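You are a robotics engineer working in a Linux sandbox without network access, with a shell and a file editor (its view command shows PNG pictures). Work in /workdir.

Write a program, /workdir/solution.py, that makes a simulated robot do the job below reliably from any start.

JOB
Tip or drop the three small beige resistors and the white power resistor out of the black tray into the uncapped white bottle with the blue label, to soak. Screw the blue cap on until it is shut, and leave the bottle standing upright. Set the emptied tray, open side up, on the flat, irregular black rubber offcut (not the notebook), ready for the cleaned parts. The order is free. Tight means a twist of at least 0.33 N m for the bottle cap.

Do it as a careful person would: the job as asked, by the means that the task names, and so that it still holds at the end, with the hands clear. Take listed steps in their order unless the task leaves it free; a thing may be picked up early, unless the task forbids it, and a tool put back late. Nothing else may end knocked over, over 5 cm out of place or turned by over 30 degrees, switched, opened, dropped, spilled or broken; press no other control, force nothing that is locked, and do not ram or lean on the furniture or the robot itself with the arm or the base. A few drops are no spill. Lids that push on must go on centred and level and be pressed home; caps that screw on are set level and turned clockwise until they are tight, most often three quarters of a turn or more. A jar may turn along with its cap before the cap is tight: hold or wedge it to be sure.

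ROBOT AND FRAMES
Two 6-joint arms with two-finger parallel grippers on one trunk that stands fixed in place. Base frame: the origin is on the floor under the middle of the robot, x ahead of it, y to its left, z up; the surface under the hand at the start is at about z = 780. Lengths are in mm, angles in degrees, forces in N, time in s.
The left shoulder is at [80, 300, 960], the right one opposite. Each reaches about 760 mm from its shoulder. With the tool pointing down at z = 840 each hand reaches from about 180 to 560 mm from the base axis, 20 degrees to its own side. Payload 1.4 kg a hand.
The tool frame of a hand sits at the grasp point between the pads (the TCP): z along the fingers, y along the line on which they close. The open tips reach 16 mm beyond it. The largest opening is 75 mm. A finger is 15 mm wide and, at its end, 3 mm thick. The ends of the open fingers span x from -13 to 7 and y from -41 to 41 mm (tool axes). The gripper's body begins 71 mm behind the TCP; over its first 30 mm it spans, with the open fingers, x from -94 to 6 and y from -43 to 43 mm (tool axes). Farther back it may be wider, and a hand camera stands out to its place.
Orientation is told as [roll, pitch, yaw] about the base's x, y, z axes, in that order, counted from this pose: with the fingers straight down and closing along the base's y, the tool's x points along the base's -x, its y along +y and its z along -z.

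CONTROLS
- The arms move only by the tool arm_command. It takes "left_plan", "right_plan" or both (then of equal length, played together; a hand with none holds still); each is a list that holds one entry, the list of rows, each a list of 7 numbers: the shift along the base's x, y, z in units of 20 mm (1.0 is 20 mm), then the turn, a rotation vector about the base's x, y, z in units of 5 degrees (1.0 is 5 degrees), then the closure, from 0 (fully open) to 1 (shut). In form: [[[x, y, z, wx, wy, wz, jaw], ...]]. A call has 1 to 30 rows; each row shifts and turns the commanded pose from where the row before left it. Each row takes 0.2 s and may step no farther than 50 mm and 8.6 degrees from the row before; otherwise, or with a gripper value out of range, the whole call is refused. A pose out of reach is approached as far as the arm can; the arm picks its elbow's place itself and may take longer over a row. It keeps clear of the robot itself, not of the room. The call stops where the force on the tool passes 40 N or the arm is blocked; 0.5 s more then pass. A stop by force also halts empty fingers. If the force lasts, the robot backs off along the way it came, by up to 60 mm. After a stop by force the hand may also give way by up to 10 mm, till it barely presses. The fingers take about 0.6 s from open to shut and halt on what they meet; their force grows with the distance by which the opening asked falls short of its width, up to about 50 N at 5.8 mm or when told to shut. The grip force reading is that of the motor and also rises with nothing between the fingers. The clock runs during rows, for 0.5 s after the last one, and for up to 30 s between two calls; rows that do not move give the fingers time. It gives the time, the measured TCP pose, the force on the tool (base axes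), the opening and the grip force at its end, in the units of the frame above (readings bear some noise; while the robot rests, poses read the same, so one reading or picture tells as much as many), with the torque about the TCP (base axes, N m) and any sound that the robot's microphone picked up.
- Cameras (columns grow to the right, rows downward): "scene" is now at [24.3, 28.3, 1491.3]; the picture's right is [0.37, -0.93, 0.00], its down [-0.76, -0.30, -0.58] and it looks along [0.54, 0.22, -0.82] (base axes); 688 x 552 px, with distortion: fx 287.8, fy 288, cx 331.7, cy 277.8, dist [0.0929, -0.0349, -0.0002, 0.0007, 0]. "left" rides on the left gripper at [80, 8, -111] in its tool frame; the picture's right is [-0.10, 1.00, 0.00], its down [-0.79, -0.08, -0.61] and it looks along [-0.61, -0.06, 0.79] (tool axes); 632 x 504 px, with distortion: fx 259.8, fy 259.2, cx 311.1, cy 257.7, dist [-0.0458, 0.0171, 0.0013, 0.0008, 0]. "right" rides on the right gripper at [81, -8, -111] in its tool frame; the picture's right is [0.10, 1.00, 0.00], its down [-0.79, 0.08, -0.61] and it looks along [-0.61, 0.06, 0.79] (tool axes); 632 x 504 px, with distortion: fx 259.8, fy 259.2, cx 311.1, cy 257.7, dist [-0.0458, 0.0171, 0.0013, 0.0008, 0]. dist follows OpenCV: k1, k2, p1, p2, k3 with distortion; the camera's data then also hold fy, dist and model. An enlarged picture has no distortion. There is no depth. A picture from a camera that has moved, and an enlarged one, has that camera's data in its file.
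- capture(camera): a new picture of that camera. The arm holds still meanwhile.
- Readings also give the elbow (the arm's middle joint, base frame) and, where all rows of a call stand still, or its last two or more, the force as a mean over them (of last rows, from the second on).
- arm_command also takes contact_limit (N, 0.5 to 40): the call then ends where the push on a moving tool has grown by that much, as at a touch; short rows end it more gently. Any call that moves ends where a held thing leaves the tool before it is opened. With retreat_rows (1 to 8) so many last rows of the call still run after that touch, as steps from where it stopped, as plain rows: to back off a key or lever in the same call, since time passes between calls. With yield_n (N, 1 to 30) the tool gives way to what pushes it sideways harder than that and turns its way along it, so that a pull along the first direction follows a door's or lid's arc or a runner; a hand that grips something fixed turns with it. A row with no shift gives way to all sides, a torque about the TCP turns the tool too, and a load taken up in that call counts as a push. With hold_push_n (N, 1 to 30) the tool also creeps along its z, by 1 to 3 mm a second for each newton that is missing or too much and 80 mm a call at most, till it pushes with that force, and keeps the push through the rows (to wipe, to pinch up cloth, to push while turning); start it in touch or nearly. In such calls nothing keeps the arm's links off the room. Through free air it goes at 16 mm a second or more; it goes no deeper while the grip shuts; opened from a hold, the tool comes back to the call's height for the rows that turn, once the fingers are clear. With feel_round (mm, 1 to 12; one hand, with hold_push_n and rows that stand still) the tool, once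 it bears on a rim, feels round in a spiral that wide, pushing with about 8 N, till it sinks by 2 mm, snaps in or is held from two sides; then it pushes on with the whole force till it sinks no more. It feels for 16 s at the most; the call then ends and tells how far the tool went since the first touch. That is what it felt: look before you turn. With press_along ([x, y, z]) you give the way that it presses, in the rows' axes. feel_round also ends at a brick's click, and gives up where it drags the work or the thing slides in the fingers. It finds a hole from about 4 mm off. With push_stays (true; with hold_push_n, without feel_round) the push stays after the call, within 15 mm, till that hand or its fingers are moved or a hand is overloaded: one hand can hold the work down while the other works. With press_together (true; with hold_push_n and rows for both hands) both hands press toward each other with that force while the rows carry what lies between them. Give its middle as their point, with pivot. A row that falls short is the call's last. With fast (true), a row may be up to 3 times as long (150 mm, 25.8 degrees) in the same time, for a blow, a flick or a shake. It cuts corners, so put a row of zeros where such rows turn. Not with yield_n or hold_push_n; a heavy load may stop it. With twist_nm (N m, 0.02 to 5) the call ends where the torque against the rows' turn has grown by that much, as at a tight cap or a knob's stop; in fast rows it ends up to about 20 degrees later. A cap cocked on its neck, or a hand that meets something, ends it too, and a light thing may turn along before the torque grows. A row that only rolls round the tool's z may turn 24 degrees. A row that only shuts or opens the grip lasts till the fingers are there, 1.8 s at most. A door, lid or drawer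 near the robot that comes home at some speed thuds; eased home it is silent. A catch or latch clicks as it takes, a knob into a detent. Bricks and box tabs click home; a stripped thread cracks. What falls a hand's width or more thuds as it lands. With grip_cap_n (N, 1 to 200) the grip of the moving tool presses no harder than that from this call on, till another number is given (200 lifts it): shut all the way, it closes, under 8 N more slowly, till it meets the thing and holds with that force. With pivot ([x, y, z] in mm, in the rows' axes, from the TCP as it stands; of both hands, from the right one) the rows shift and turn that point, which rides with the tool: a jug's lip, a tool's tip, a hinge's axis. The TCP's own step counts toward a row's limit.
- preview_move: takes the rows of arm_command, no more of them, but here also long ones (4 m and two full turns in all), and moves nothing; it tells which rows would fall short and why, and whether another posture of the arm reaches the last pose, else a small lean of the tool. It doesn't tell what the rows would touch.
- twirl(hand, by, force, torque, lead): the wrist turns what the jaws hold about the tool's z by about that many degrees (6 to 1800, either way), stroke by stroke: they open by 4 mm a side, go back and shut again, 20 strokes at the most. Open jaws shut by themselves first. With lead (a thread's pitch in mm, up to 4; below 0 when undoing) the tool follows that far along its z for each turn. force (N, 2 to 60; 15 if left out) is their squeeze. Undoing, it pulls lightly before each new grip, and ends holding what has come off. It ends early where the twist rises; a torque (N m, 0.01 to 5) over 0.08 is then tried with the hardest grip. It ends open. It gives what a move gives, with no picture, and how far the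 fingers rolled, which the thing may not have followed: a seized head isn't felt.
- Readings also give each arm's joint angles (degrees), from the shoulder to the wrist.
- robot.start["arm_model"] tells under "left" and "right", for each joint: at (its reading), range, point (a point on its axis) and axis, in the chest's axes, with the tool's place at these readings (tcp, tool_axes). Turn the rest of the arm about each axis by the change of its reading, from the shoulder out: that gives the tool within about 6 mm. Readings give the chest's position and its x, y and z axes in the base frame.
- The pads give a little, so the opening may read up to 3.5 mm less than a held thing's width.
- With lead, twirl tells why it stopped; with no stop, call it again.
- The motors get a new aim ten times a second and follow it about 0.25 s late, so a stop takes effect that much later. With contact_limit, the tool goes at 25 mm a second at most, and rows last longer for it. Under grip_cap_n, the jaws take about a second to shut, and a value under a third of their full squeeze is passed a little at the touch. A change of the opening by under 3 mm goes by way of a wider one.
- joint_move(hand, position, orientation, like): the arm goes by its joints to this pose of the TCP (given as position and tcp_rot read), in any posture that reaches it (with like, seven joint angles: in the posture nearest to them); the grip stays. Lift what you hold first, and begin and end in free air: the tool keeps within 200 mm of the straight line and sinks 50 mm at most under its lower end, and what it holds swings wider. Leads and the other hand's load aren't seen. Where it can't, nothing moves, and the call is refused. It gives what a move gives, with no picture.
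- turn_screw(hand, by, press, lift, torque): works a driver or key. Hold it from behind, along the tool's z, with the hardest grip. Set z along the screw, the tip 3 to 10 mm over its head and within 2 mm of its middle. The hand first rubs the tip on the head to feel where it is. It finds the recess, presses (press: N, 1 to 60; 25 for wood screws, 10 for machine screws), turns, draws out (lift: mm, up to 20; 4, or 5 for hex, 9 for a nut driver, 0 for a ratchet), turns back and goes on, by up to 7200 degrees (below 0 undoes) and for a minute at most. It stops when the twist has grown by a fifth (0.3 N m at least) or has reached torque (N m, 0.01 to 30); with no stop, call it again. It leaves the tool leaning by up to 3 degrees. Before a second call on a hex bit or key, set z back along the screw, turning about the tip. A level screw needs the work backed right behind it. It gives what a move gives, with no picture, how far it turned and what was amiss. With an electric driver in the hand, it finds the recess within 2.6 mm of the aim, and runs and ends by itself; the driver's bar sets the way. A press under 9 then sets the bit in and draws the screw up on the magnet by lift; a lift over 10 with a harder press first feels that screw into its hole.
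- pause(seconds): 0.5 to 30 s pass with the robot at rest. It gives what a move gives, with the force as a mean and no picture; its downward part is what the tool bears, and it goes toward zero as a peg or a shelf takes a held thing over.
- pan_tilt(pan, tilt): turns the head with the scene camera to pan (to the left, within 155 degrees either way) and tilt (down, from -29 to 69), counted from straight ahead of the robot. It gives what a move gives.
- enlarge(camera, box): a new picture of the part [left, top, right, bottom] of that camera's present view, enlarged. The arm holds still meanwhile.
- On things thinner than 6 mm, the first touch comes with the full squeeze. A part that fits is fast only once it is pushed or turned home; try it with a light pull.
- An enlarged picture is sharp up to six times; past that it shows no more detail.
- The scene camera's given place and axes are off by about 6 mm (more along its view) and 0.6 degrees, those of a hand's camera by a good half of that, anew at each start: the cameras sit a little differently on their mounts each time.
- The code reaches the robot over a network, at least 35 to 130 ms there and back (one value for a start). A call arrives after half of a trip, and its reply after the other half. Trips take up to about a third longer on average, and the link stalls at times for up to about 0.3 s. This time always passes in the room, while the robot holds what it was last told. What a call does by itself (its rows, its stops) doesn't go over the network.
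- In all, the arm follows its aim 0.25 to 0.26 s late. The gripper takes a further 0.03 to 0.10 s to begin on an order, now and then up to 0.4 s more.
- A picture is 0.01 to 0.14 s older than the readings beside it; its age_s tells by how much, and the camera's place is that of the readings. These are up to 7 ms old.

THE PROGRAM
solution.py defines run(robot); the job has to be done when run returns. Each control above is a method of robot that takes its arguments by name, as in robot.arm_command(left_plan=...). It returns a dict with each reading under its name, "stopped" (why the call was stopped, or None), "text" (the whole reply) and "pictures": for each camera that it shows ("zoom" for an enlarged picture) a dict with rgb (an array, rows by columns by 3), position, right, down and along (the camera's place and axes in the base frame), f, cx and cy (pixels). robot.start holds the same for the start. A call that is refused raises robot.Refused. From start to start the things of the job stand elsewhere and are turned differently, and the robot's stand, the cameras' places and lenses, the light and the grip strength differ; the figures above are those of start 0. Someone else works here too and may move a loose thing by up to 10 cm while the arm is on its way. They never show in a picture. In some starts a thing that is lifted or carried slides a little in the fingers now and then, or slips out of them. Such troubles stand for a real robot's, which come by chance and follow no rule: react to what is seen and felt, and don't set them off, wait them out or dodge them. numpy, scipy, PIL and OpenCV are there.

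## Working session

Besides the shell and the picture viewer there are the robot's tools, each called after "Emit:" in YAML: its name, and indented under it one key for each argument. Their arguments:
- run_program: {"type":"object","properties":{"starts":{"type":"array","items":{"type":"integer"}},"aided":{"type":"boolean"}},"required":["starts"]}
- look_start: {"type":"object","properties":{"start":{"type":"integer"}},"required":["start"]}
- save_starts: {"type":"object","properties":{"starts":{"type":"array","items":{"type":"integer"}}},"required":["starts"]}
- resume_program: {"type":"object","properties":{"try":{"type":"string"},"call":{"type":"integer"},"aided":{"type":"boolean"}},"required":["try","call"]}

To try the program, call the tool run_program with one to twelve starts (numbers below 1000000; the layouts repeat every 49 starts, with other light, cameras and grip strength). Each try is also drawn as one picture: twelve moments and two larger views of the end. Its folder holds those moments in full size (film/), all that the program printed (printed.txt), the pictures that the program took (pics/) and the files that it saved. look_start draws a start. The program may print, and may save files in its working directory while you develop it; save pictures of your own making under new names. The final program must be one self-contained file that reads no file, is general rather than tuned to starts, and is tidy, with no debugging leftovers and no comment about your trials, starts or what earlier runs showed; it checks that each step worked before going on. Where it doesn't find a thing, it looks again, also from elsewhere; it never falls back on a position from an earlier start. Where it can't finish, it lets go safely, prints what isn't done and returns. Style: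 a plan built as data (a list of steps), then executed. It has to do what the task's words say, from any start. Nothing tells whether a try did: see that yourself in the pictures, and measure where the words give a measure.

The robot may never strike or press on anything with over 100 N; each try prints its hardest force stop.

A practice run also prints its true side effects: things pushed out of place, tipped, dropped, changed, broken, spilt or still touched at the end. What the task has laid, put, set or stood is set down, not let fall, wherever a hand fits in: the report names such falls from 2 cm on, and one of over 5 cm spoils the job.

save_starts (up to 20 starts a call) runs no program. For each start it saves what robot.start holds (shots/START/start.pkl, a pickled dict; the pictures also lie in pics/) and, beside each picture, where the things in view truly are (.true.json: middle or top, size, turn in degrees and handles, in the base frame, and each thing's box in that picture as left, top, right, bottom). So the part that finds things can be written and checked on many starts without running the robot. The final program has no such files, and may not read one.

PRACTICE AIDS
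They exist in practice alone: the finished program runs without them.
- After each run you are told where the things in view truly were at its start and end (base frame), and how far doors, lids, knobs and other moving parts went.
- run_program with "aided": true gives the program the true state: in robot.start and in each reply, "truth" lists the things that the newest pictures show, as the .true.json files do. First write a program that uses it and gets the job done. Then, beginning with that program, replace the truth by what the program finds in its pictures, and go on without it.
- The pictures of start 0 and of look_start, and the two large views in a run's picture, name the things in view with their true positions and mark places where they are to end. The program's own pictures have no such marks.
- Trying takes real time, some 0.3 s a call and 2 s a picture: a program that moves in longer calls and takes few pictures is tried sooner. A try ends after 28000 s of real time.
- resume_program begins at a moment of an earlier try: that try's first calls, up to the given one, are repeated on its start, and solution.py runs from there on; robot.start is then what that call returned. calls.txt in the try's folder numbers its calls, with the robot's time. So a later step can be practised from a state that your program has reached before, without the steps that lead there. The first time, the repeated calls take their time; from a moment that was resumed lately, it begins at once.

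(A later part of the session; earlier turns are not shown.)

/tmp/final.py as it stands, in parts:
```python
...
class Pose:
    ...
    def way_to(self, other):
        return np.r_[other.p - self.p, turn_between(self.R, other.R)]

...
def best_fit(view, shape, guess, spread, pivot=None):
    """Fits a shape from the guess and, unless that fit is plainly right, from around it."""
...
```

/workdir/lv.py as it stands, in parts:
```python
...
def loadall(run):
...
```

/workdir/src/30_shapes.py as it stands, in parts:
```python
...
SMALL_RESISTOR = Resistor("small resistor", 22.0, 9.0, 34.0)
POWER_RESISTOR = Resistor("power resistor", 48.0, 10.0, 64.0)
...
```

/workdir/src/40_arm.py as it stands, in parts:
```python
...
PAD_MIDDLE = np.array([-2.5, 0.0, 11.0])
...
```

```bash
cd /workdir && cat src/50_cell.py src/70_cap.py src/80_tray.py src/dev.py
```

```text
# ---------------------------------------------------------------- looking and getting about

HEAD = dict(pan=-10, tilt=60)
TILES = [(200, -500), (430, -330), (430, 0), (430, 330), (660, -330), (660, 0), (660, 330)]
WORK_MIDDLE = np.array([450.0, 0.0, BENCH_Z])
TUCKED = np.array([0.0, 0.0, 85.0, 60.0, 90.0, 0.0])
PARKED = np.array([-95.0, -10.0, 90.0, 40.0, 90.0, 0.0])
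FACING_WALL = np.array([0.0, -10.0, 90.0, 30.0, 90.0, 0.0])


def swung(posture, swing):
    return np.r_[swing, posture[1:]]


class Cell:
    """The robot at its bench: what it knows of the things there, and how it sees and moves among them."""

    def __init__(self, robot):
        self.rig = Rig(robot)
        self.arms = {name: Arm(self.rig, name) for name in SIDE}
        self.bench = None
        self.head_error = 0.0
        self.shapes = {"tray": TRAY, "bottle": BOTTLE, "cap": CAP, "offcut": OFFCUT}
        self.places = {}
        self.bottle_home = None
        self.loose, self.soaking = [], 0
        self.cap_seated, self.cap_twist = False, 0.0
        self.setbacks = 0

    def choose(self, choices):
        """The best of the choices, which each begin with their merit; after setbacks, others get their turn."""
        luck = np.random.default_rng(self.setbacks).normal(size=len(choices)) * min(1.5 * self.setbacks, 5)
        return choices[np.argmax([choice[0] for choice in choices] + luck)][1:]

    def other(self, arm):
        return self.arms["left" if arm.name == "right" else "right"]

    def nearest_arms(self, point):
        return sorted(self.arms.values(), key=lambda arm: apart(arm_base(arm.name), point))

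    def clearance(self, arm, postures):
        """The room that the arm has left at each posture: to the low things, the bottle and the robot itself."""
        centres, radii = balls_at(arm.name, postures, arm.width())
        other = self.other(arm)
        gaps = [centres[..., 2] - BENCH_Z - TRAY_HEIGHT - 15, gap_to_plate(centres),
                gap_to_arm(centres, other.name, other.pose(), other.width())]
        if "bottle" in self.places:
            gaps.append(BOTTLE.gap(self.places["bottle"].local(centres)))
        return (np.min(gaps, 0) - radii).min(1)

    def route(self, arm, goal):
        """Postures that lead to the goal with room to spare; tries ever wider detours."""
        start, draw = arm.posture(), np.random.default_rng(1)
        best, least = None, np.inf
        for k in range(250):
            size = min(k / 60, 1.5)
            detours = size * (draw.normal(size=(2, 6)) * [8, 12, 12, 15, 5, 10] + [0, -16, 0, 8, 0, 0])
            corners = [start, start + detours[0], goal + detours[1], goal]
            q = np.vstack([np.linspace(a, b, n) for a, b, n in zip(corners, corners[1:], (10, 40, 10))])
            if k and min(map(joint_slack, corners[1:3])) < 3:
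                continue
            q += arm.errors.joint_errors(q, arm.errors.values)
            room = self.clearance(arm, q)
            gone = np.r_[0, np.cumsum(np.linalg.norm(np.diff(links_at(arm.name, q).p, axis=0), axis=1))]
            wanted = np.minimum(35, np.minimum(room[0] + 0.2 * gone, room[-1] + 0.2 * (gone[-1] - gone)) - 3)
            if (wanted - room).max() < least:
                best, least = corners[1:], (wanted - room).max()
            if least <= 0:
                break
        note("   route", arm.name, k, least, goal)
        if least > 12:
            raise Failed(f"the {arm.name} arm has no free way to where it is needed")
        return best

    def travel(self, arm, pose, step=36.0):
        goal = arm.errors.joints(pose)
        if joint_slack(goal) < 0.5:
            raise Failed(f"the {arm.name} arm does not reach {pose.p.round()}")
        arm.sweep(self.route(arm, goal), step)

    def park(self, arm):
        if abs(arm.posture() - PARKED).max() > 5:
            arm.sweep([*self.route(arm, swung(TUCKED, arm.posture()[0])), PARKED])

    def park_both(self):
        for arm in self.arms.values():
            self.park(arm)

    def wide_view(self, camera):
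        """A camera's whole view at its true pose; a hand's camera also teaches the arm its errors."""
        if camera == "scene":
            view = self.rig.capture(camera)
            return keep("scene", view.placed(view.pose.raised(-self.head_error)))
        arm = self.arms[camera]
        self.rig.wait(0.8)
        view = arm.seen(self.rig.capture(camera))
        fixed = self.bench.fix(view, 25, [[0, 0, 0]]) if arm.errors.samples else None
        fixed = fixed or self.bench.fix(view, 65, [swing * UP for swing in (0, 3.5, -3.5, 7, -7)])
        if fixed:
            note("   fix", camera, arm.pose().way_to(fixed.pose @ arm.mount.inverse()))
            arm.errors.learn(arm.reading(), fixed.pose @ arm.mount.inverse())
        else: note("   NO FIX")  #DEV
        return keep("wide", fixed or view, tool=arm.pose(), reading=arm.reading(), hand=camera, fixed=bool(fixed))

    def close_view(self, camera, points):
        if camera != "scene":
            return self.arms[camera].close_up(points)
        lens = self.rig.lenses[camera]
        view = self.rig.enlarge(camera, lens.placed(lens.pose.raised(-self.head_error)).project(points))
        return view.placed(view.pose.raised(-self.head_error))

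    def last_place(self, name):
        return self.places.get(name, self.places.get("bottle", Pose(WORK_MIDDLE)))

    def standing(self, margin):
        """The corners of each known thing that stands up from the bench."""
        return [surroundings(self.shapes[name], pose, margin) for name, pose in self.places.items() if name != "offcut"]

    def touches_offcut(self, shape, pose):
        offcut, foot = self.places.get("offcut"), self.bench.patch(pose.at(shape.corners))
        return bool(offcut) and (foot & self.bench.patch(offcut.at(OFFCUT.corners))).any()

    def examine(self, camera, shape, guess, doubt, free_height=0.5):
        """Takes a close look and fits a thing that rests within about `doubt` mm of the guess."""
        view, tilt = self.close_view(camera, surroundings(shape, guess, 8 + doubt)), 0.4
        if shape is OFFCUT:
            view.covered |= ~self.bench.read(self.bench.top, view.on_level(np.indices(view.size).T, BENCH_Z))
            for corners in self.standing(4):
                view.cover(corners)
        elif shape.name == "bottle":
            free_height = 10.0 if camera == "scene" else 1.5
        elif self.touches_offcut(shape, guess):
            free_height, tilt = 3.0, 2.0
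        spread = [doubt, doubt, free_height, tilt, tilt, 0 if shape.is_round else 5]
        pose, support = best_fit(view, shape, guess, spread)
        note("   examine", camera, shape.name, guess.way_to(pose), support)
        keep(shape.name, view, fit=pose, support=support, camera=camera)
        if shape.name == "bottle" and camera == "scene":
            pose = Pose(view.on_level(view.project(pose.at(100 * UP)), BENCH_Z + 100) - 100 * UP)
        return Fit(pose, support)

    def guesses_in(self, view, name):
        guesses = guesses_for(self.shapes[name], view, self.bench)
        if self.shapes[name].is_round or name in self.places:
            guesses.sort(key=lambda each: apart(each.p, self.last_place(name).p))
        return guesses[:5]

    def guesses(self, camera, name):
        """Where a thing may be in a camera's present view; closer looks follow only when they are needed."""
        view, last = self.wide_view(camera), self.places.get(name)
        guesses = self.guesses_in(view, name)
        if last:
            guesses.insert(sum(apart(guess.p, last.p) < 60 for guess in guesses), last)
        yield from guesses
        if name == "tray" and "offcut" in self.places:
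            middle = np.r_[self.places["offcut"].p[:2], BENCH_Z + OFFCUT_HEIGHT]
            yield from frame_guesses(view, middle, TRAY_HALF - 1.2, TRAY_HEIGHT, 2.0, 125)
        if self.shapes[name].is_round and camera == "scene":
            yield from self.guesses_in(self.close_view(camera, self.last_place(name).p + ring(280, 0)), name)

    def spot(self, camera, name, free_height=1.0):
        """Seeks a thing in all of a camera's present view, and notes its place."""
        shape = self.shapes[name]
        best = Fit(None, shape.least_support)
        for guess in self.guesses(camera, name):
            best = max(best, self.examine(camera, shape, guess, 12, free_height), key=lambda fit: fit.support)
            if best.support > shape.least_support + 0.1:
                break
        if best.pose:
            self.places[name] = best.pose
        return best.pose

    def lookouts(self, arm, target):
        """High poses from which a hand's camera sees the target and the bench around it."""
        base = arm_base(arm.name)
        heading = np.clip(bearing(target - base), -45, 45)
        return [Pose(base + radius * toward(heading + aside) + 40 * UP, tool(heading + turned, lean))
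                for radius, aside, turned, lean in [(390, 0, 0, 15), (430, -18, 25, 25), (430, 18, -25, 25)]]

    def search(self, look, target):
        """Looks from the head, then from both hands around the target, till `look` gives something."""
        self.park_both()
        found = look("scene")
        for arm in self.nearest_arms(target):
            for lookout in self.lookouts(arm, target):
                if not found:
                    self.travel(arm, lookout)
                    found = look(arm.name)
            self.park(arm)
        return found

    def find(self, name):
        pose = self.search(partial(self.spot, name=name), self.last_place(name).p)
        if pose is None:
            raise Failed(f"the {name} is not to be seen")
        note("found", name, pose)
        return pose

    def look_at(self, arm, shape, guess, doubt):
        self.wide_view(arm.name)
        pose, support = self.examine(arm.name, shape, guess, doubt)
        if support < shape.least_support:
            raise Failed(f"the {shape.name} is no longer seen where it was")
        return pose

    def clear_the_view(self):
        self.rig.call("pan_tilt", **HEAD)
        for arm in self.arms.values():
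            arm.go(arm.pose().raised(95))
            arm.sweep([swung(TUCKED, arm.posture()[0]), PARKED])

    def bench_tiles(self):
        return [keep("map", self.close_view("scene", [x, y, BENCH_Z] + rounded_box(140, 185, 0, 1))) for x, y in TILES]

    def map_bench(self):
        """Maps the bench; the tray's known size tells how far the head camera's height is off."""
        self.wide_view("scene")
        tiles = self.bench_tiles()
        self.bench = Bench(tiles)
        tray = self.spot("scene", "tray", free_height=20)
        if tray:
            error = tray.p[2] - BENCH_Z
            self.head_error, self.places["tray"] = self.head_error + error, tray.raised(-error)
            self.bench = Bench([tile.placed(tile.pose.raised(-error)) for tile in tiles])
        self.spot("scene", "bottle")

    def calibrate(self, name):
        """Finds where the hand's camera sits against its fingers, and a first measure of the arm's errors."""
        arm, mounts = self.arms[name], []
        for swing in (-45, -20, 0, 20, -70, -95):
            arm.sweep([swung(FACING_WALL, swing)])
            self.rig.wait(0.8)
            mount = arm.find_fingertips(arm.reading().inverse() @ self.rig.capture(name).pose)
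            if mount and any(np.linalg.norm(mount.local(TIP_CORNER) - each.local(TIP_CORNER)) < 0.8 for each in mounts):
                arm.mount = mount
                break
            mounts += [mount] if mount else []
        else:
            raise Failed(f"the {name} camera does not make out its fingertips")
        target = min([each.p for each in self.places.values()] or [WORK_MIDDLE], key=lambda p: apart(p, arm_base(name)))
        for lookout in self.lookouts(arm, target):
            self.travel(arm, lookout)
            self.wide_view(name)
        self.park(arm)
        if not arm.errors.samples:
            raise Failed(f"the {name} camera does not recognise the bench")


# ---------------------------------------------------------------- the cap

CAP_SEAT = Bottle.HEIGHT - 8.8  # height of the cap's foot when it lies loose on the thread
CAP_TRAVEL = 2.8  # how far the thread draws it down
STROKE = 70
TIGHT_TWIST, TWIST_RESERVE = 0.33, 0.2  # N m; the reserve covers the joints' friction
Stance = namedtuple("Stance", "holder hold_heading turner lean first_heading")


def over_neck(arm, yaw, height, bottle, ahead=0.0):
    """The tool's pose that holds the cap level with its foot this high over the mouth."""
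    pose = bottle @ Pose((Bottle.HEIGHT + height) * UP, about(2, yaw)) @ arm.load.pose.inverse()
    return pose.moved(ahead * np.cross(pose.R[:, 1], UP))


def slip_over_neck(arm, yaw, bottle):
    """Lowers the cap till it sinks past the rim; the tries differ along the camera's view, where it is least sure."""
    for ahead, overshoot in zip((0, 0, -1, 1, 0, -2, 2, 0, -1, 1), np.linspace(0, 3, 10)):
        target = partial(over_neck, arm, yaw, ahead=ahead)
        bottle = line_up(arm, bottle, partial(target, 4), 1.0)
        arm.go(target(CAP_SEAT - Bottle.HEIGHT - overshoot, bottle), step=3, in_touch=True)
        note('z', arm.pose().way_to(target(0, bottle))); compare(arm, bottle)
        if arm.pose().p[2] < target(-3.5, bottle).p[2]:
            bottle = arm.gauge(CAPPED_BOTTLE, bottle, 4)
            if arm.check_load() and arm.pose().p[2] < target(-3.5, bottle).p[2]:
                return bottle
        arm.go(arm.pose().raised(5), step=3)
    raise Failed("the cap does not go over the bottle's neck")


def cap_on_neck(cell, camera, bottle):
    """The cap's pose in the bottle's frame if it is seen on the neck, else None."""
    seat = bottle @ Pose(CAP_SEAT * UP)
    view = cell.close_view(camera, surroundings(CAP, seat, 12))
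    fit = best_fit(view, CAP, seat, [1.5, 1.5, 3, 3, 3, 0] if camera == "scene" else [0.7, 0.7, 3, 2, 2, 0])
    note("   on neck", camera, bottle.inverse() @ fit.pose, fit.support); tnote("bottle")
    keep("cap", view, fit=fit.pose, support=fit.support)
    return bottle.inverse() @ fit.pose if fit.support > 0.52 else None


def lay_cap_on(cell):
    bottle, hold, choices = cell.places["bottle"], HOLDS[CAP], []
    askew = cap_on_neck(cell, "scene", bottle)
    cap = bottle @ askew if askew else cell.find("cap")
    bottle = bottle if askew else handy_bottle(cell)
    for arm in cell.arms.values():
        at_neck = [(lean_of(grip), ease(arm, [bottle.raised(CAP_SEAT) @ grip], hold.opening, None))
                   for grip in hold.grips]
        for grip in hold.grips:
            margin = min(ease(arm, [cap @ grip], hold.opening, None if askew else bottle),
                         max(slack for lean, slack in at_neck if abs(lean - lean_of(grip)) < 1))
            choices += [(min(margin, 22) - 0.1 * lean_of(grip), arm, grip)] * bool(margin > 6)
    if not choices:
        raise Failed("no hand has room to take the cap")
    arm, grip = cell.choose(choices)
    note("CAP grip", arm.name, grip)
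    take(cell, arm, Thing(CAP, cap), grip)
    arm.go(arm.pose().raised(45))
    arm.check_load()
    yaw = max(HEADINGS, key=lambda each: ease(arm, [over_neck(arm, each, -10, bottle)], hold.opening, None))
    cell.travel(arm, over_neck(arm, yaw, 35, bottle), step=25)
    bottle = slip_over_neck(arm, yaw, arm.gauge(BOTTLE, bottle, 10))
    arm.withdraw()
    cap = cap_on_neck(cell, arm.name, arm.gauge(CAPPED_BOTTLE, bottle, 6))
    if not (cap and cap.p[2] < CAP_SEAT + 3 and angle_between(cap.R[:, 2], UP) < 6):
        raise Failed("the cap does not sit level on the neck")
    cell.cap_seated = True


def cap_is_on(cell):
    if cap_on_neck(cell, "scene", cell.find("bottle")):
        cell.shapes["bottle"] = CAPPED_BOTTLE
        cell.places.pop("cap", None)
    else:
        cell.shapes["bottle"] = BOTTLE
        cell.cap_seated, cell.cap_twist = False, 0.0
    return cell.cap_seated


def body_grip(bottle, heading, back=0.0):
    return Pose(bottle.at(99 * UP) + 0.3 * back * UP - (8 + back) * toward(heading), tool(heading, 82))


def cap_grip(bottle, heading, lean):
    return pinch(bottle.at((CAP_SEAT + (CAP_HEIGHT - CAP_TRAVEL) / 2) * UP), heading, lean, 10.0)


def screwing_stance(cell, bottle):
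    """Which hand holds the bottle and which turns the cap, and from where, so that they keep clear of each other."""
    best, most, headings = None, 0.0, np.arange(0, 360, 10)
    for holder, lean in product(cell.arms.values(), (25, 35, 45)):
        turner = cell.other(holder)
        grips = [cap_grip(bottle, heading, lean) for heading in headings]
        slack = np.array([turner.slack(grip, grip.raised(30)) for grip in grips])
        centres, radii = balls_at(turner.name, [joints_for(turner.name, grip) for grip in grips], HOLDS[CAP].opening)
        for heading in bearing(bottle.p - arm_base(holder.name)) + np.arange(-60, 61, 7.5):
            hold = body_grip(bottle, heading)
            room = (gap_to_arm(centres, holder.name, hold, 2 * Bottle.RADIUS) - radii).min(1)
            margin = np.minimum(np.minimum(slack, holder.slack(hold, body_grip(bottle, heading, 80))) - 4, room + 2)
            margin = np.min([np.roll(margin, k) for k in range(STROKE // 10 + 1)], 0)
            if margin.max() > most:
                best, most = Stance(holder, heading, turner, lean, headings[margin.argmax()]), margin.max()
    note("STANCE", most, best and (best.holder.name, best.hold_heading, best.lean, best.first_heading))
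    if best is None:
        raise Failed("the two hands have no room at the bottle")
    return best


def hold_bottle(cell, arm, bottle, heading):
    open_hand(cell, arm, FULL_OPENING)
    cell.travel(arm, body_grip(bottle, heading, 80))
    bottle = arm.gauge(CAPPED_BOTTLE, bottle, 14)
    for back in (35, 0):
        arm.way_out = FULL_OPENING, body_grip(bottle, heading, 80).p - body_grip(bottle, heading, back).p
        arm.go(body_grip(bottle, heading, back), step=8)
        arm.settle(body_grip(bottle, heading, back), 1.0, 1.5)
        bottle = arm.gauge(CAPPED_BOTTLE, bottle, 5)
        arm.settle(body_grip(bottle, heading, back), 1.0, 1.5)
    arm.jaws(0, grip_cap_n=6)
    arm.jaws(0, grip_cap_n=40)
    note("held", arm.width()); tnote("bottle")
    if abs(arm.width() - 2 * Bottle.RADIUS) > 4:
        raise Failed(f"the fingers shut to {arm.width():.1f} mm instead of holding the bottle")


def turn_one_stroke(stance, bottle):
    """Turns the gripped cap clockwise, a little at a time; once it is tight, gives the twist that both hands feel."""
    arm = stance.turner
    for heading in stance.first_heading - np.linspace(0, STROKE, 11)[1:]:
        poses = [cap_grip(bottle, heading + short, stance.lean) for short in (3.5, 0)]
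        arm.must_play(arm.aims_for(poses), in_touch=True)
        note("   T", arm.reads("torque")[2], stance.holder.reads("torque")[2])
        twists = arm.reads("torque")[2], -stance.holder.reads("torque")[2]
        if min(twists) > TIGHT_TWIST and np.mean(twists) > TIGHT_TWIST + TWIST_RESERVE:
            return min(twists)
    return None


def tighten_cap(cell):
    bottle = handy_bottle(cell)
    stance = screwing_stance(cell, bottle)
    arm, opening = stance.turner, HOLDS[CAP].opening

    def grip(turned=0.0):
        return cap_grip(bottle, stance.first_heading - turned, stance.lean)

    hold_bottle(cell, stance.holder, bottle, stance.hold_heading)
    open_hand(cell, arm, opening)
    cell.travel(arm, grip().raised(30))
    bottle = arm.gauge(CAPPED_BOTTLE, bottle, 10)
    arm.way_out = opening, 30 * UP
    arm.go(grip(), step=6)
    for _ in range(16):
        bottle = arm.gauge(CAPPED_BOTTLE, bottle, 5)
        arm.settle(grip(), 1.0, 1.0)
        arm.jaws(0, grip_cap_n=200)
        if not is_holding(arm, CAP):
            raise Failed(f"the fingers shut to {arm.width():.1f} mm instead of holding the cap")
        twist = turn_one_stroke(stance, bottle)
        tnote("bottle")
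        if twist:
            break
        arm.jaws(opening)
        arm.must_play(arm.aims_for([grip(STROKE * (1 - share)) for share in eased(12, 3)]))
    else:
        raise Failed("the cap turns without getting tight")
    arm.must_play([pose_at(arm.name, arm.angles() + arm.droop)], in_touch=True)
    arm.withdraw()
    cap = cap_on_neck(cell, arm.name, arm.gauge(CAPPED_BOTTLE, bottle, 8))
    cell.park(arm)
    stance.holder.withdraw()
    if cap is None or cap.p[2] > CAP_SEAT - CAP_TRAVEL / 3:
        raise Failed("the cap resists but has not come down the thread")
    cell.cap_twist = twist


def cap_is_tight(cell):
    return cell.cap_twist > TIGHT_TWIST and cap_is_on(cell)


# ---------------------------------------------------------------- the tray

def set_tray_on_offcut(cell):
    tray, bottle, seat = Thing(TRAY, cell.places["tray"]), cell.find("bottle"), cell.places["offcut"] @ TRAY_SEAT
    if margin_to_offcut(cell, bottle) < -10:
        move_bottle(cell, lambda goal: margin_to_offcut(cell, goal) > 14)
    elif not carry(cell, tray, [Pose(seat.p, about(2, seat.yaw + yaw)) for yaw in (0, 180)]):
        relocate(cell, tray, lambda goal: apart(goal.p, WORK_MIDDLE) < apart(tray.pose.p, WORK_MIDDLE) - 40)


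def tray_is_on_offcut(cell):
    tray, seat = cell.find("tray"), cell.find("offcut") @ TRAY_SEAT
    note("   SEAT", seat.inverse() @ tray)
    return apart(tray.p, seat.p) < 13 and abs(wrap(tray.yaw - seat.yaw, 180)) < 10


import pickle, time as _time
np.set_printoptions(precision=1, suppress=True, linewidth=200)
Pose.__repr__ = lambda s: f"<{s.p} x{s.R[:,0].round(2).tolist()} z{s.R[:,2].round(2).tolist()}>"
Solid.__repr__ = lambda s: s.name
_LOG = []
_KEPT = []
_DROP = []
def note(*a):
    with open('say.txt', 'a') as f: print(f"[{len(_LOG)}]", *([_time.strftime('%H:%M:%S'), round(_time.process_time())] if a[0] in ('ACT', 'END') else []), *[round(float(x), 2) if isinstance(x, (float, np.floating)) else x for x in a], file=f)
def keep(name, view=None, **extra):
    d = dict(name=name, call=len(_LOG))
    if view is not None: d['view'] = dict(view.__dict__, pose=(view.pose.p, view.pose.R), rgb=cv2.imencode('.png', view.rgb)[1], covered=cv2.imencode('.png', view.covered)[1])
    d.update({k: (('pose', v.p, v.R) if isinstance(v, Pose) else v) for k, v in extra.items()})
    _KEPT.append(d)
    return view
def truth(*names):
    for n, kw, r in reversed(_LOG):
        if 'truth' in r: return [t for t in r['truth'] if any(k in t['name'] for k in names)]
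    return []
def tnote(*names): note('   TRUTH', [(t['name'][:7], t['centre'], t['yaw'], t['tilt']) for t in truth(*names)])
class Logged:
    def __init__(s, robot): s._r = robot; s.start = robot.start; s.Refused = robot.Refused
    def __getattr__(s, name):
        def f(**kw):
            forced = name == 'arm_command' and _DROP and _DROP.pop(0)
            if forced:
                key = [k for k in kw if k.endswith('_plan')][0]; rows = kw[key][0]; n = int(forced * len(rows))
                kw[key] = [(rows[:n] + [r[:6] + [0.35] for r in (rows + [[0] * 7] * 3)[n:n + 3]])[:30]]
            r = getattr(s._r, name)(**kw)
            if forced: r = dict(s._r.arm_command(**{key: [[[0] * 6 + [1]]]}), stopped='forced drop')
            _LOG.append((name, kw, {k: v for k, v in r.items() if k != 'pictures'}))
            if name not in ('capture', 'enlarge'):
                extra = [l for l in r['text'].split('\n') if not l.startswith(('left_', 'right_', 'chest', 'head', 'time', 'left joints', 'right joints'))]
                if extra or r['stopped']: note('  >>', name, r['stopped'], extra)
            return r
        return f
_run = run
def run(robot):
    try: _run(Logged(robot))
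    except Exception:
        import traceback; note(traceback.format_exc()); print(traceback.format_exc()[-200:])
    finally: note('END'); pickle.dump(dict(log=_LOG, kept=_KEPT, truth=robot.start.get('truth')), open('log.pkl', 'wb'))
def compare(arm, bottle):
    B = truth('alcohol bottle'); sh = arm.load.shape; h = arm.pose().R[:, 1]; F = about(2, bearing(h) - 90)
    for t in truth('bottle cap' if sh is CAP else sh.name):
        if t['centre'][2] > 900 and B:
            true = np.array(t['centre']) - B[0]['centre'] - [0, 0, 72.5]; true[2] = t['centre'][2] - 925
            seen = arm.load_pose().at(UP * (7.35 if sh is CAP else 0)) - bottle.at(145 * UP)
            note('   COMPARE', sh.name, 'true', true @ F, 'true-seen', (true - seen) @ F, t['tilt'], B[0]['tilt'])
FORCE = {}
_play, _COUNT = Arm.play, []
def _forced_play(s, aims, *a, **k):
    key = ([int(t['centre'][0]) for t in s.rig.robot.start.get('truth') or [] if t['name'] == 'screw tray'] or [0])[0]
    if key in FORCE and s.load and s.load.shape is FORCE[key][0] and len(aims) > 4:
        _COUNT.append(1)
        if len(_COUNT) == FORCE[key][1]: _DROP[:] = [FORCE[key][2]]
    return _play(s, aims, *a, **k)
Arm.play = _forced_play
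```

```bash
cd /workdir && cat src/20_bench.py | sed -n 1,140p; cat inh.py; cat t37.py; ls; ls runs 2>/dev/null | tail
```

```text
# ---------------------------------------------------------------- pictures

def blur(image, sigma):
    return cv2.GaussianBlur(image.astype(np.float32), (0, 0), sigma)


def disc(radius):
    return cv2.getStructuringElement(cv2.MORPH_ELLIPSE, (2 * radius + 1,) * 2)


def morph(mask, how, radius):
    return cv2.morphologyEx(mask.astype(np.uint8), how, disc(radius)).astype(bool)


def blobs(mask, least, most=np.inf):
    """The [row, column] cells of each connected part whose area is within the limits."""
    count, labels, stats, _ = cv2.connectedComponentsWithStats(mask.astype(np.uint8))
    return [np.argwhere(labels == k) for k in range(1, count) if least <= stats[k, cv2.CC_STAT_AREA] <= most]


def hull_mask(shape, points):
    """The filled convex hull of [column, row] points."""
    mask = np.zeros(shape[:2], np.uint8)
    cv2.fillConvexPoly(mask, cv2.convexHull(np.rint(np.clip(points, -9999, 9999)).astype(np.int32)), 1)
    return mask.astype(bool)


def pick(image, pixels):
    pixels = np.asarray(pixels, np.float32)
    return cv2.remap(image, pixels[..., 0], pixels[..., 1], cv2.INTER_LINEAR)


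def level_grid(low, shape, z, step=1.0):
    x, y = np.meshgrid(low[0] + step * np.arange(shape[0]), low[1] + step * np.arange(shape[1]), indexing="ij")
    return np.stack([x, y, np.full(x.shape, float(z))], -1)


def behind_plate(eye, points):
    faces = [(PLATE_MIDDLE + side * PLATE_HALF - eye) / (points - eye + 1e-9) for side in (-1, 1)]
    return np.minimum(*faces).max(-1).clip(0) < np.maximum(*faces).min(-1).clip(None, 1)


class View:
    """A picture with its camera. `covered` marks where fingers or other things are in the way."""

    def __init__(self, picture):
        self.rgb = np.ascontiguousarray(picture["rgb"])
        axes = np.array([picture["right"], picture["down"], picture["along"]], float).T
        self.pose = Pose(picture["position"], Rotation.from_matrix(axes).as_matrix())
        self.focal = np.array([picture["f"], picture.get("fy", picture["f"])], float)
        self.centre = np.array([picture["cx"], picture["cy"]], float)
        self.dist = np.array(picture.get("dist", np.zeros(5)), float)
        self.size = np.array(self.rgb.shape[1::-1])
        self.covered = np.zeros(self.rgb.shape[:2], np.uint8)

    def placed(self, pose):
        other = copy.copy(self)
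        other.pose = pose
        return other

    def cover(self, points):
        """Marks what a convex thing hides."""
        self.covered = self.covered | hull_mask(self.rgb.shape, self.project(points))

    def project(self, points):
        c = self.pose.local(points)
        depth = np.maximum(c[..., 2], 1.0)
        x, y = c[..., 0] / depth, c[..., 1] / depth
        k1, k2, p1, p2, k3 = self.dist
        r2 = np.minimum(x * x + y * y, 2.6)
        gain = 1 + r2 * (k1 + r2 * (k2 + r2 * k3))
        bent = np.stack([x * gain + 2 * p1 * x * y + p2 * (r2 + 2 * x * x),
                         y * gain + p1 * (r2 + 2 * y * y) + 2 * p2 * x * y], -1)
        return bent * self.focal + self.centre

    def rays(self, pixels):
        pixels = np.asarray(pixels, float)
        flat = ((pixels - self.centre) / self.focal).reshape(-1, 1, 2)
        xy = cv2.undistortPoints(flat, np.eye(3), self.dist).reshape(pixels.shape)
        return unit(np.concatenate([xy, np.ones_like(xy[..., :1])], -1) @ self.pose.R.T)

    def on_level(self, pixels, z):
        rays = self.rays(pixels)
        return self.pose.p + rays * ((z - self.pose.p[2]) / np.minimum(rays[..., 2:], -0.02))

    def sees(self, points):
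        points = np.asarray(points, float)
        pixels = self.project(points)
        inside = (self.pose.local(points)[..., 2] > 20) & ((pixels >= 2) & (pixels <= self.size - 3)).all(-1)
        at = np.clip(pixels, 0, self.size - 1).astype(int)
        return inside & (self.covered[at[..., 1], at[..., 0]] == 0) & ~behind_plate(self.pose.p, points)

    def sample(self, points, image=None):
        return pick(self.rgb if image is None else image, self.project(points))

    def pixels_per_mm(self, point):
        return self.focal[0] / max(self.pose.local(point)[2], 20.0)


# ---------------------------------------------------------------- the bench as a map

def wood_colour(rgb, valid):
    """The wood is the lightest of the large warm surfaces; the floor is darker."""
    colours = rgb[valid].astype(np.float32)[::7]
    warm = colours[(colours[:, 0] > 120) & (colours[:, 0] > 1.12 * colours[:, 2])]
    if len(warm) < 50:
        return np.float32([235, 195, 160])
    return np.median(warm[warm[:, 1] > 0.82 * np.percentile(warm[:, 1], 93)], 0)


def wood_mask(rgb, valid):
    off = np.log((blur(rgb, 1.0) + 4) / (wood_colour(rgb, valid) + 4))
    return valid & (off[..., 1] > -0.45) & (abs(np.diff(off, axis=-1)) < [0.13, 0.11]).all(-1)


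def dark_mask(rgb, valid):
    return valid & (rgb.max(-1) < 0.42 * wood_colour(rgb, valid).max())


def grain_of(rgb, wood, smooth):
    """The wood's grain at even contrast, and where it is known."""
    known = morph(wood, cv2.MORPH_ERODE, 3).astype(np.float32)

    def mean(image, sigma):
        return blur(image, sigma) / (blur(known, sigma) + 1e-4)

    tone = np.log(rgb[..., 1:].sum(-1, dtype=np.float32) + 8) * known
    detail = (mean(tone, smooth) - mean(tone, 4.0)) * known
    detail = (detail - mean(detail, 4.0)) * known
    return np.clip(detail / (mean(abs(detail), 12.0) + 1e-3), -3, 3) * known, known


def slide_jacobian(view, points):
    """How the spots seen at these bench points slide when the camera shifts and turns."""
    rays = points - view.pose.p
    motion = np.concatenate([np.broadcast_to(np.eye(3), (len(rays), 3, 3)),
                             np.radians(np.cross(np.eye(3), rays[:, None])).transpose(0, 2, 1)], 2)
    return motion[:, :2] - (rays[:, :2] / rays[:, 2:])[..., None] * motion[:, 2:]


import sys,re,glob,numpy as np
np.set_printoptions(precision=1,suppress=True,linewidth=200)
num=lambda s:[float(x) for x in re.findall(r'-?\d+\.?\d*',s)]
for d in sorted(sum([glob.glob(f'runs/{int(r):03d}_*') for r in sys.argv[1:]],[])):
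    L=open(d+'/say.txt').read().split('\n'); out=[];E=[];prev=0
    for i,l in enumerate(L):
        if 'gripped' in l: prev=0
        if 'in hand' in l:
            v=num(l); prev+=1
            if np.linalg.norm(v[5:8])>2.8 or abs(v[9])>4.5: out.append(f"{v[0]:.0f}#{prev} w{v[1]:.0f}({v[5]:.1f},{v[7]:.1f},{v[9]:.0f}°,{v[11]:.2f})")
        if 'off in' in l:
            for m in L[i+1:i+3]:
                if 'COMPARE' in m: E.append(num(m)[1:7])
    print(d[5:],' '.join(out[:7]))
    if E: print('      true xy',np.array(E)[:,:2].T.tolist(),'dz',np.array(E)[:,5].tolist())
from lv import *
D=loadall('24.217'); L=D['kept']
l=L[46]; v=l['view']; print('anchor',l['anchor'])
for sp in ([2.5,.5,2,.5,5,.5],[5,.5,4,.5,8,.5],[7,.5,5,.5,12,.5],[7,.5,2,.5,12,.5]):
    f=best_fit(v,POWER_RESISTOR,l['anchor'],sp,PAD_MIDDLE); print(sp,l['anchor'].way_to(f.pose),round(f.support,2))
for i in range(84,101):
    n,kw,r=D['log'][i-1]
    t=[(t['centre'],t['yaw'],t['tilt']) for t in r.get('truth',[]) if 'power res' in t['name']]
    if t:
        P=Pose(r['right_position'],Rotation.from_euler('xyz',r['right_tcp_rot'],degrees=True).as_matrix()@TOOL_DOWN) if 'right_position' in r else P
        print(i,n,t,P.local(t[0][0]))
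    elif 'right_position' in r: P=Pose(r['right_position'],Rotation.from_euler('xyz',r['right_tcp_rot'],degrees=True).as_matrix()@TOOL_DOWN)
__pycache__
b.sh
capheld.pkl
e1.py
e2.py
e3.py
e4.py
ed.py
fixes.pkl
gauges.pkl
hist.py
inh.py
kin0.py
lg.py
lint.py
lk.py
lq.py
lv.py
mont.py
moves.pkl
old
pics
rng.sh
runs
say.sh
shots
solution.py
src
start0
strip.py
sum.sh
t1.py
t10.py
t11.py
t12.py
t13.py
t14.py
t15.py
t16.py
t17.py
t18.py
t19.py
t2.py
t20.py
t21.py
t22.py
t23.py
t24.py
t25.py
t26.py
t27.py
t28.py
t29.py
t3.py
t30.py
t31.py
t32.py
t33.py
t34.py
t35.py
t36.py
t37.py
t4.py
t5.py
t6.py
t7.py
t8.py
t9.py
tq.py
tr.py
v
024_start205
024_start206
024_start207
024_start210
024_start211
024_start212
024_start213
024_start217
024_start226
024_start228
```

```bash
cd /workdir && sed -n 1,40p src/10_geometry.py; cat src/35_finding.py; cat ed.py; cat sum.sh
```

```text
import copy
from collections import namedtuple
from functools import partial
from itertools import islice, product

import cv2
import numpy as np
from scipy.optimize import least_squares
from scipy.spatial.transform import Rotation

BENCH_Z = 780.0
UP = np.array([0.0, 0.0, 1.0])
SIDE = {"left": 1.0, "right": -1.0}
PLATE_MIDDLE, PLATE_HALF = np.array([53.0, 0.0, 834.0]), np.array([123.0, 438.0, 18.0])  # it carries both arms


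class Failed(Exception):
    """A step did not work; the message tells what was seen or felt."""


# ---------------------------------------------------------------- geometry

def unit(v):
    v = np.asarray(v, float)
    return v / np.maximum(np.linalg.norm(v, axis=-1, keepdims=True), 1e-9)


def turn(rotvec):
    return Rotation.from_rotvec(np.asarray(rotvec, float), degrees=True).as_matrix()


def about(axis, degrees):
    return turn(np.multiply.outer(degrees, np.eye(3)[axis]))


def turn_between(a, b):
    return Rotation.from_matrix(b @ np.swapaxes(a, -1, -2)).as_rotvec(degrees=True)


def bearing(v):
# ---------------------------------------------------------------- where things may be in a picture

def blue_spots(view, height):
    """Middles of the blue spots of a cap's or a label's size, taken to be this high over the bench."""
    wood = wood_colour(view.rgb, view.covered == 0)
    red, green, blue = np.moveaxis(blur(view.rgb, 0.5) * [235, 200, 165] / wood, -1, 0)
    spots = []
    for cells in blobs((blue > 1.02 * red + 5) & (blue > green) & (view.covered == 0), 6):
        spot = view.on_level(cells.mean(0)[::-1], BENCH_Z + height)
        if 60 < len(cells) / view.pixels_per_mm(spot) ** 2 < 3000:
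            spots.append(spot - height * UP)
    return spots


def cap_guesses(view):
    return [Pose(spot) for spot in blue_spots(view, CAP_HEIGHT / 2)]


def bottle_guesses(view):
    return [Pose(spot + 0.85 * Bottle.RADIUS * toward(bearing(spot - view.pose.p)))
            for spot in blue_spots(view, np.mean(Bottle.BAND))]


def dark_guesses(view, shape, period, bench):
    """The places where something dark with this outline lies in lighter surroundings."""
    step, half, height = 3.0, 46, shape.corners[:, 2].mean()
    grid = level_grid(Bench.LOW, np.array(Bench.SHAPE) // 3, BENCH_Z + height, step)
    valid = view.sees(grid) & bench.read(bench.top, grid)
    layers = np.dstack([dark_mask(view.sample(grid), valid), valid]).astype(np.float32)

    def dark_share(part):
        dark, seen = np.moveaxis(cv2.filter2D(layers, -1, part / part.sum()), -1, 0)
        unseen = (0.7 - seen).clip(0)
        return (dark + unseen / 2) / (seen + unseen)

    yaws, scores = np.arange(0, period, 6), []
    for yaw in yaws:
        inside = hull_mask([2 * half + 1] * 2, (shape.corners @ about(2, yaw).T)[:, 1::-1] / step + half)
        rim = inside & ~morph(inside, cv2.MORPH_ERODE, 4)
        beyond = morph(inside, cv2.MORPH_DILATE, 4) & ~morph(inside, cv2.MORPH_DILATE, 1)
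        scores.append(dark_share(rim) - dark_share(beyond))
    best = blur(np.max(scores, 0), 1.0)
    peaks = blobs((best == cv2.dilate(best, disc(10))) & (best > 0.4), 1)
    cells = sorted((tuple(peak[0]) for peak in peaks), key=lambda cell: -best[cell])
    note('   dark', shape.name, [(grid[c][:2], round(float(best[c]), 2)) for c in cells[:4]])
    return [Pose(grid[cell] - height * UP, about(2, yaws[np.argmax([score[cell] for score in scores])]))
            for cell in cells[:5]]


def frame_guesses(view, near, half, height, step, reach):
    """Poses within reach of a point, best first, over which straight edges, however faint, make up a frame."""
    tone = np.log(blur(view.rgb, max(step / 2 * view.pixels_per_mm(near), 0.8)) + 12)
    half, cells = np.rint(np.asarray(half) / step).astype(int), int((reach + max(half)) / step) + 3
    grid, frames = level_grid([-cells * step] * 2, [2 * cells + 1] * 2, height, step), []
    for yaw in range(0, 180, 3):
        frame = Pose(near, about(2, yaw))
        seen = morph(view.sees(frame.at(grid)), cv2.MORPH_ERODE, 1)[..., None]
        score = -1.0 * (apart(grid, np.zeros(2)) > reach)
        for axis, slope in enumerate(np.gradient(view.sample(frame.at(grid), tone), axis=(0, 1))):
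            short, whole = (np.roll([length, 1], axis).tolist() for length in (12, 2 * half[1 - axis] - 5))
            edge = np.linalg.norm(cv2.blur(slope * seen, short), axis=-1).clip(0, 0.05)
            line = cv2.blur(cv2.dilate(edge, disc(1)), whole)
            score += np.roll(line, half[axis], axis) + np.roll(line, -half[axis], axis)
        best = np.unravel_index(blur(score, 1.0).argmax(), score.shape)
        frames.append((score[best], frame @ Pose(grid[best] * [1, 1, 0])))
    return [pose for _, pose in sorted(frames, key=lambda each: -each[0])[:2]]


def is_ceramic(view, kind, pose):
    """Whether the margin of a resistor's top, around its print, is evenly pale."""
    half = np.array([kind.body, kind.side]) / 2 - 1.4
    margin = silhouette(rounded_box(*half, kind.side / 2, 0.5), 1e4 * UP, 1.0, ANY).points
    colours = view.sample(pose.at(margin)[None], blur(view.rgb, 0.6))[0] / wood_colour(view.rgb, view.covered == 0)
    low, middle, high = np.percentile(colours, [15, 50, 85], axis=0)
    note("   ceramic", low, middle, high)
    return middle[2] > 0.85 * middle[0] and low[1] > max(0.6, 0.72 * high[1])


def resistor_near(view, spot, reach):
    """A resistor that lies within reach of a spot, or None."""
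    for kind in (POWER_RESISTOR, SMALL_RESISTOR):
        half = np.array([kind.body, kind.side]) / 2
        for guess in frame_guesses(view, spot + half[1] * UP, half, half[1], 0.5, reach):
            fit = best_fit(view, kind.top, guess, [2.5, 2.5, 0.5, 0.1, 0.1, 4])
            note("   stray", kind.name, fit)
            if fit.support > kind.top.least_support and is_ceramic(view, kind, fit.pose):
                return Thing(kind, fit.pose)
    return None


def resistors_in(view, tray):
    """The resistors that explain the light patches in the tray, longest first."""
    grid = tray.at(level_grid(-TRAY_HALF - 6, (2 * TRAY_HALF + 12).astype(int), TRAY_FLOOR + RESISTOR_TOP))
    light = blur(view.sample(grid).max(-1), 0.6) > 0.45 * wood_colour(view.rgb, view.covered == 0).max()
    light &= view.sees(grid) & (abs(tray.local(grid)[..., :2]) < TRAY_HALF - TRAY_WALL).all(-1)
    found, left = [], morph(light, cv2.MORPH_CLOSE, 1).astype(np.float32)
    for kind in (POWER_RESISTOR, SMALL_RESISTOR):
        half, yaws = np.array([kind.body, kind.side]) / 2, np.arange(0, 180, 10)
        around = [(abs(level_grid([-30, -30], [61, 61], 0) @ about(2, yaw))[..., :2] - half).max(-1) for yaw in yaws]
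        inside, beside = [out < 0 for out in around], [(out > 1.5) & (out < 4) for out in around]
        for _ in range(8):
            filled, spilt = (np.array([cv2.filter2D(left, -1, part / part.sum()) for part in parts])
                             for parts in (inside, beside))
            best = np.unravel_index((filled - 0.4 * spilt).argmax(), filled.shape)
            if filled[best] < 0.75:
                break
            guess = Pose(grid[best[1:]] + (half[1] - RESISTOR_TOP) * UP, about(2, tray.yaw + yaws[best[0]]))
            fit = best_fit(view, kind, guess, [3, 3, 0.3, 0.1, 0.1, 7])
            note("   resistor", kind.name, filled[best], fit)
            seen = fit.support > kind.least_support
            found += [Thing(kind, fit.pose)] * bool(seen)
            if not seen and kind is POWER_RESISTOR:
                break
            left[(abs((fit.pose if seen else guess).local(grid)[..., :2]) < half + 1.5).all(-1)] = 0
    return found


def guesses_for(shape, view, bench):
    if shape.is_round:
        guesses = cap_guesses(view) if shape is CAP else bottle_guesses(view)
    else:
        guesses = dark_guesses(view, shape, 180 if shape is TRAY else 360, bench)
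    return [guess for guess in guesses if bench.read(bench.near_top, guess.p)]


def sub(f,a,b,c=1):
    f='/workdir/src/'+f if '/' not in f else f
    s=open(f).read(); assert a in s,(f,a); open(f,'w').write(s.replace(a,b,c))
def between(f,a,b,new):
    f='/workdir/src/'+f
    s=open(f).read(); i=s.index(a); j=s.index(b,i) if b else len(s); open(f,'w').write(s[:i]+new+s[j:])
#!/bin/sh
date
for d in /workdir/runs/$(printf %03d $1)_start*; do echo "== $d"; grep "${2:-FAILED\|SAFE\|CARRY\|STANCE\|>>\|Error\|NO FIX}" $d/say.txt | sed 's/np.float64//g; s/np.int64//g; s/   */ /g' | cut -c1-${W:-170}; done
```

```bash
cd /workdir && cp -r src old/src_ctx7 && cat lv.py | head -40 && cat > t38.py <<'EOF'
from lv import *
import glob, sys
from multiprocessing import Pool
def job(d):
    tag=d.split('/')[1]; run,st=int(tag[:3]),int(tag.split('start')[1])
    D=loadall(f'{run}.{st}'); out=[]; sup=[]
    for i,l in enumerate(D['kept']):
        if l['name']=='held' and 'resistor' in l['shape']:
            sup.append(l['support'])
            if l['support']<0.68:
                sh=POWER_RESISTOR if 'power' in l['shape'] else SMALL_RESISTOR
                f=best_fit(l['view'],sh,l['anchor'],[7,.5,2,.5,12,.5],PAD_MIDDLE)
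                out.append(f"{tag} #{i} call {l['call']} {l['shape'][:5]} {l['support']:.2f} {l['anchor'].way_to(l['fit'])} wide {f.support:.2f} {l['anchor'].way_to(f.pose)}")
    return out,sup
ds=sorted(sum([glob.glob(f'runs/{r:03d}_*') for r in (20,21,22,23,24)],[]))
S=[]
with Pool(4) as p:
    for out,sup in p.imap(job,ds):
        S+=sup
        for o in out: print(o)
print(len(S),np.percentile(S,[0,1,5,25,50]).round(2).tolist(), SMALL_RESISTOR.least_support)
EOF
time python t38.py; sed -n 140,200p src/20_bench.py
```

```text
import pickle,sys,glob,cv2,os,time
from mont import mont
for _f in sorted(glob.glob('/workdir/src/[1-8]*.py')): exec(compile(open(_f).read(),_f,'exec'))
np.set_printoptions(precision=2,suppress=True,linewidth=200)
Pose.__repr__ = lambda s: f"<{s.p.round(1)} x{s.R[:,0].round(2).tolist()} z{s.R[:,2].round(2).tolist()}>"
VERB=[False]
def note(*a):
    if VERB[0]: print(*a)
def keep(n,v=None,**k): return v
def _lazy(s,k):
    if k in('rgb','covered'): s.__dict__[k]=cv2.imdecode(s.__dict__['_'+k],-1); return s.__dict__[k]
    raise AttributeError(k)
View.__getattr__=_lazy
def rundir(run):
    a=str(run).split('.'); return glob.glob(f'/workdir/runs/{int(a[0]):03d}_'+(f'start{a[1]}' if len(a)>1 else '*'))[0]
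def loadall(run):
    D=pickle.load(open(rundir(run)+'/log.pkl','rb'))
    for d in D['kept']:
        for k,v in list(d.items()):
            if isinstance(v,tuple) and len(v)==3 and isinstance(v[0],str) and v[0]=='pose': d[k]=Pose(v[1],v[2])
        if 'view' in d:
            v=View.__new__(View); v.__dict__=d['view']; v.pose=Pose(*v.pose); d['view']=v
            if v.rgb.ndim<3: v._rgb=v.__dict__.pop('rgb'); v._covered=v.__dict__.pop('covered')
    return D
def load(run): return loadall(run)['kept']
def bgr(v,cover=False):
    im=v.rgb[:,:,::-1].copy()
    if cover: cv2.drawContours(im,cv2.findContours(v.covered,1,1)[0],-1,(0,255,255),1)
    return im
SH={s.name:s for s in[OFFCUT,TRAY,BOTTLE,CAP,SMALL_RESISTOR,POWER_RESISTOR]};SH['capped']=SH['capped bottle']=CAPPED_BOTTLE
if __name__=='__main__':
    L=load(sys.argv[1])
    if len(sys.argv)==2: print(' '.join(f"{i}:{l['name']}" for i,l in enumerate(L)))
    else:
        ks=[int(k) for k in sys.argv[4:]]; ims=[]
        for k in ks:
            im=bgr(L[k]['view'],True)
            for p in L[k].get('marks',[]): cv2.circle(im,tuple(np.rint(p).astype(int).tolist()),1,(0,0,255),-1)
            if 'fit' in L[k]:
                v=L[k]['view'];sh=SH[L[k].get('shape',L[k]['name'])];P=L[k]['fit']
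020_start3 #105 call 252 small 0.55 [-1.89 -0.05 -0.14 -0.06 -1.27 -0.05] wide 0.55 [-2.28  0.    0.55 -0.04 -2.47 -0.02]
020_start8 #122 call 296 small 0.45 [ 1.17 -0.12 -0.08  0.06  0.92  0.02] wide 0.47 [-4.77 -0.15 -0.48  0.01  1.73 -0.02]
022_start132 #108 call 278 small 0.68 [ 0.76  0.03 -0.16  0.03  0.93  0.04] wide 0.73 [ 1.11 -0.04 -0.81  0.04  2.54  0.02]
024_start217 #41 call 86 power 0.60 [-0.51 -0.   -1.08  0.08  1.36  0.06] wide 0.81 [-6.05 -0.08 -1.23  0.07  0.08  0.22]
024_start217 #46 call 96 power 0.46 [-0.9   0.2   0.2  -0.07 -0.65  0.03] wide 0.72 [-7.05  0.13  0.3  -0.03 -1.45  0.04]
577 [0.45, 0.73, 0.88, 0.96, 1.0] 0.6

class Bench:
    """The bench from above, a cell per mm. Its grain tells where a hand's camera truly is."""

    LOW, SHAPE = np.array([0, -850]), (950, 1550)

    def __init__(self, views):
        self.wood = np.zeros(self.SHAPE, bool)
        self.rgb = np.zeros((*self.SHAPE, 3), np.uint8)
        total, count = np.zeros((2, *self.SHAPE), np.float32)
        for view in views:
            corners = view.on_level(view.size * [[0, 0], [1, 0], [0, 1], [1, 1]], BENCH_Z)
            first, last = self.cells(corners.min(0)), self.cells(corners.max(0))
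            if (last - first).min() < 20:
                continue
            part = np.s_[first[0]:last[0], first[1]:last[1]]
            grid = level_grid(self.LOW + first, last - first, BENCH_Z)
            rgb, valid = view.sample(grid), view.sees(grid)
            wood = wood_mask(rgb, valid)
            grain, known = grain_of(rgb, wood, 1.0)
            self.wood[part][valid] = wood[valid]
            self.rgb[part][valid] = rgb[valid]
            total[part] += grain
            count[part] += known
        light = self.rgb[..., 1] > 0.8 * wood_colour(self.rgb, self.wood)[1]
        bare = blobs(morph(self.wood & light, cv2.MORPH_OPEN, 4), 20000)
        if not bare:
            raise Failed("no bench top is in view")
        self.top = hull_mask(self.SHAPE, max(bare, key=len)[:, ::-1])
        self.near_top = morph(self.top, cv2.MORPH_DILATE, 30)
        self.grain, self.known = self.top * total / np.maximum(count, 1), self.top * np.minimum(count, 1)

    def cells(self, points):
        return np.clip(np.rint(np.asarray(points)[..., :2] - self.LOW), 0, np.array(self.SHAPE) - 1).astype(int)

    def read(self, layer, points):
        at = self.cells(points)
        return layer[at[..., 0], at[..., 1]]

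    def patch(self, points):
        """The cells within the convex hull of these points."""
        return hull_mask(self.SHAPE, (np.asarray(points)[:, :2] - self.LOW)[:, ::-1])

    def behind(self, view, points):
        """The cells that a convex thing hides from a camera."""
        return self.patch(view.on_level(view.project(points), BENCH_Z))

    def specks(self):
        """How each cell's colour differs from that of its surroundings."""
        return np.log((blur(self.rgb, 1.0) + 12) / (cv2.medianBlur(self.rgb, 45) + np.float32(12)))

    def window(self, layer, low, shape):
        at = np.asarray(low[:2]) - self.LOW
        return cv2.warpAffine(layer, np.float32([[1, 0, -at[1]], [0, 1, -at[0]]]), (shape[1], shape[0]))

    @staticmethod
    def grain_in(view, grid):
        rays = grid - view.pose.p
        far = np.linalg.norm(rays, axis=-1)
        valid = view.sees(grid) & (far < 520) & (-rays[..., 2] > 0.33 * far)
        rgb = view.sample(grid, cv2.GaussianBlur(view.rgb, (0, 0), 0.6))
real	0m6.004s
user	0m4.245s
sys	0m4.344s
```

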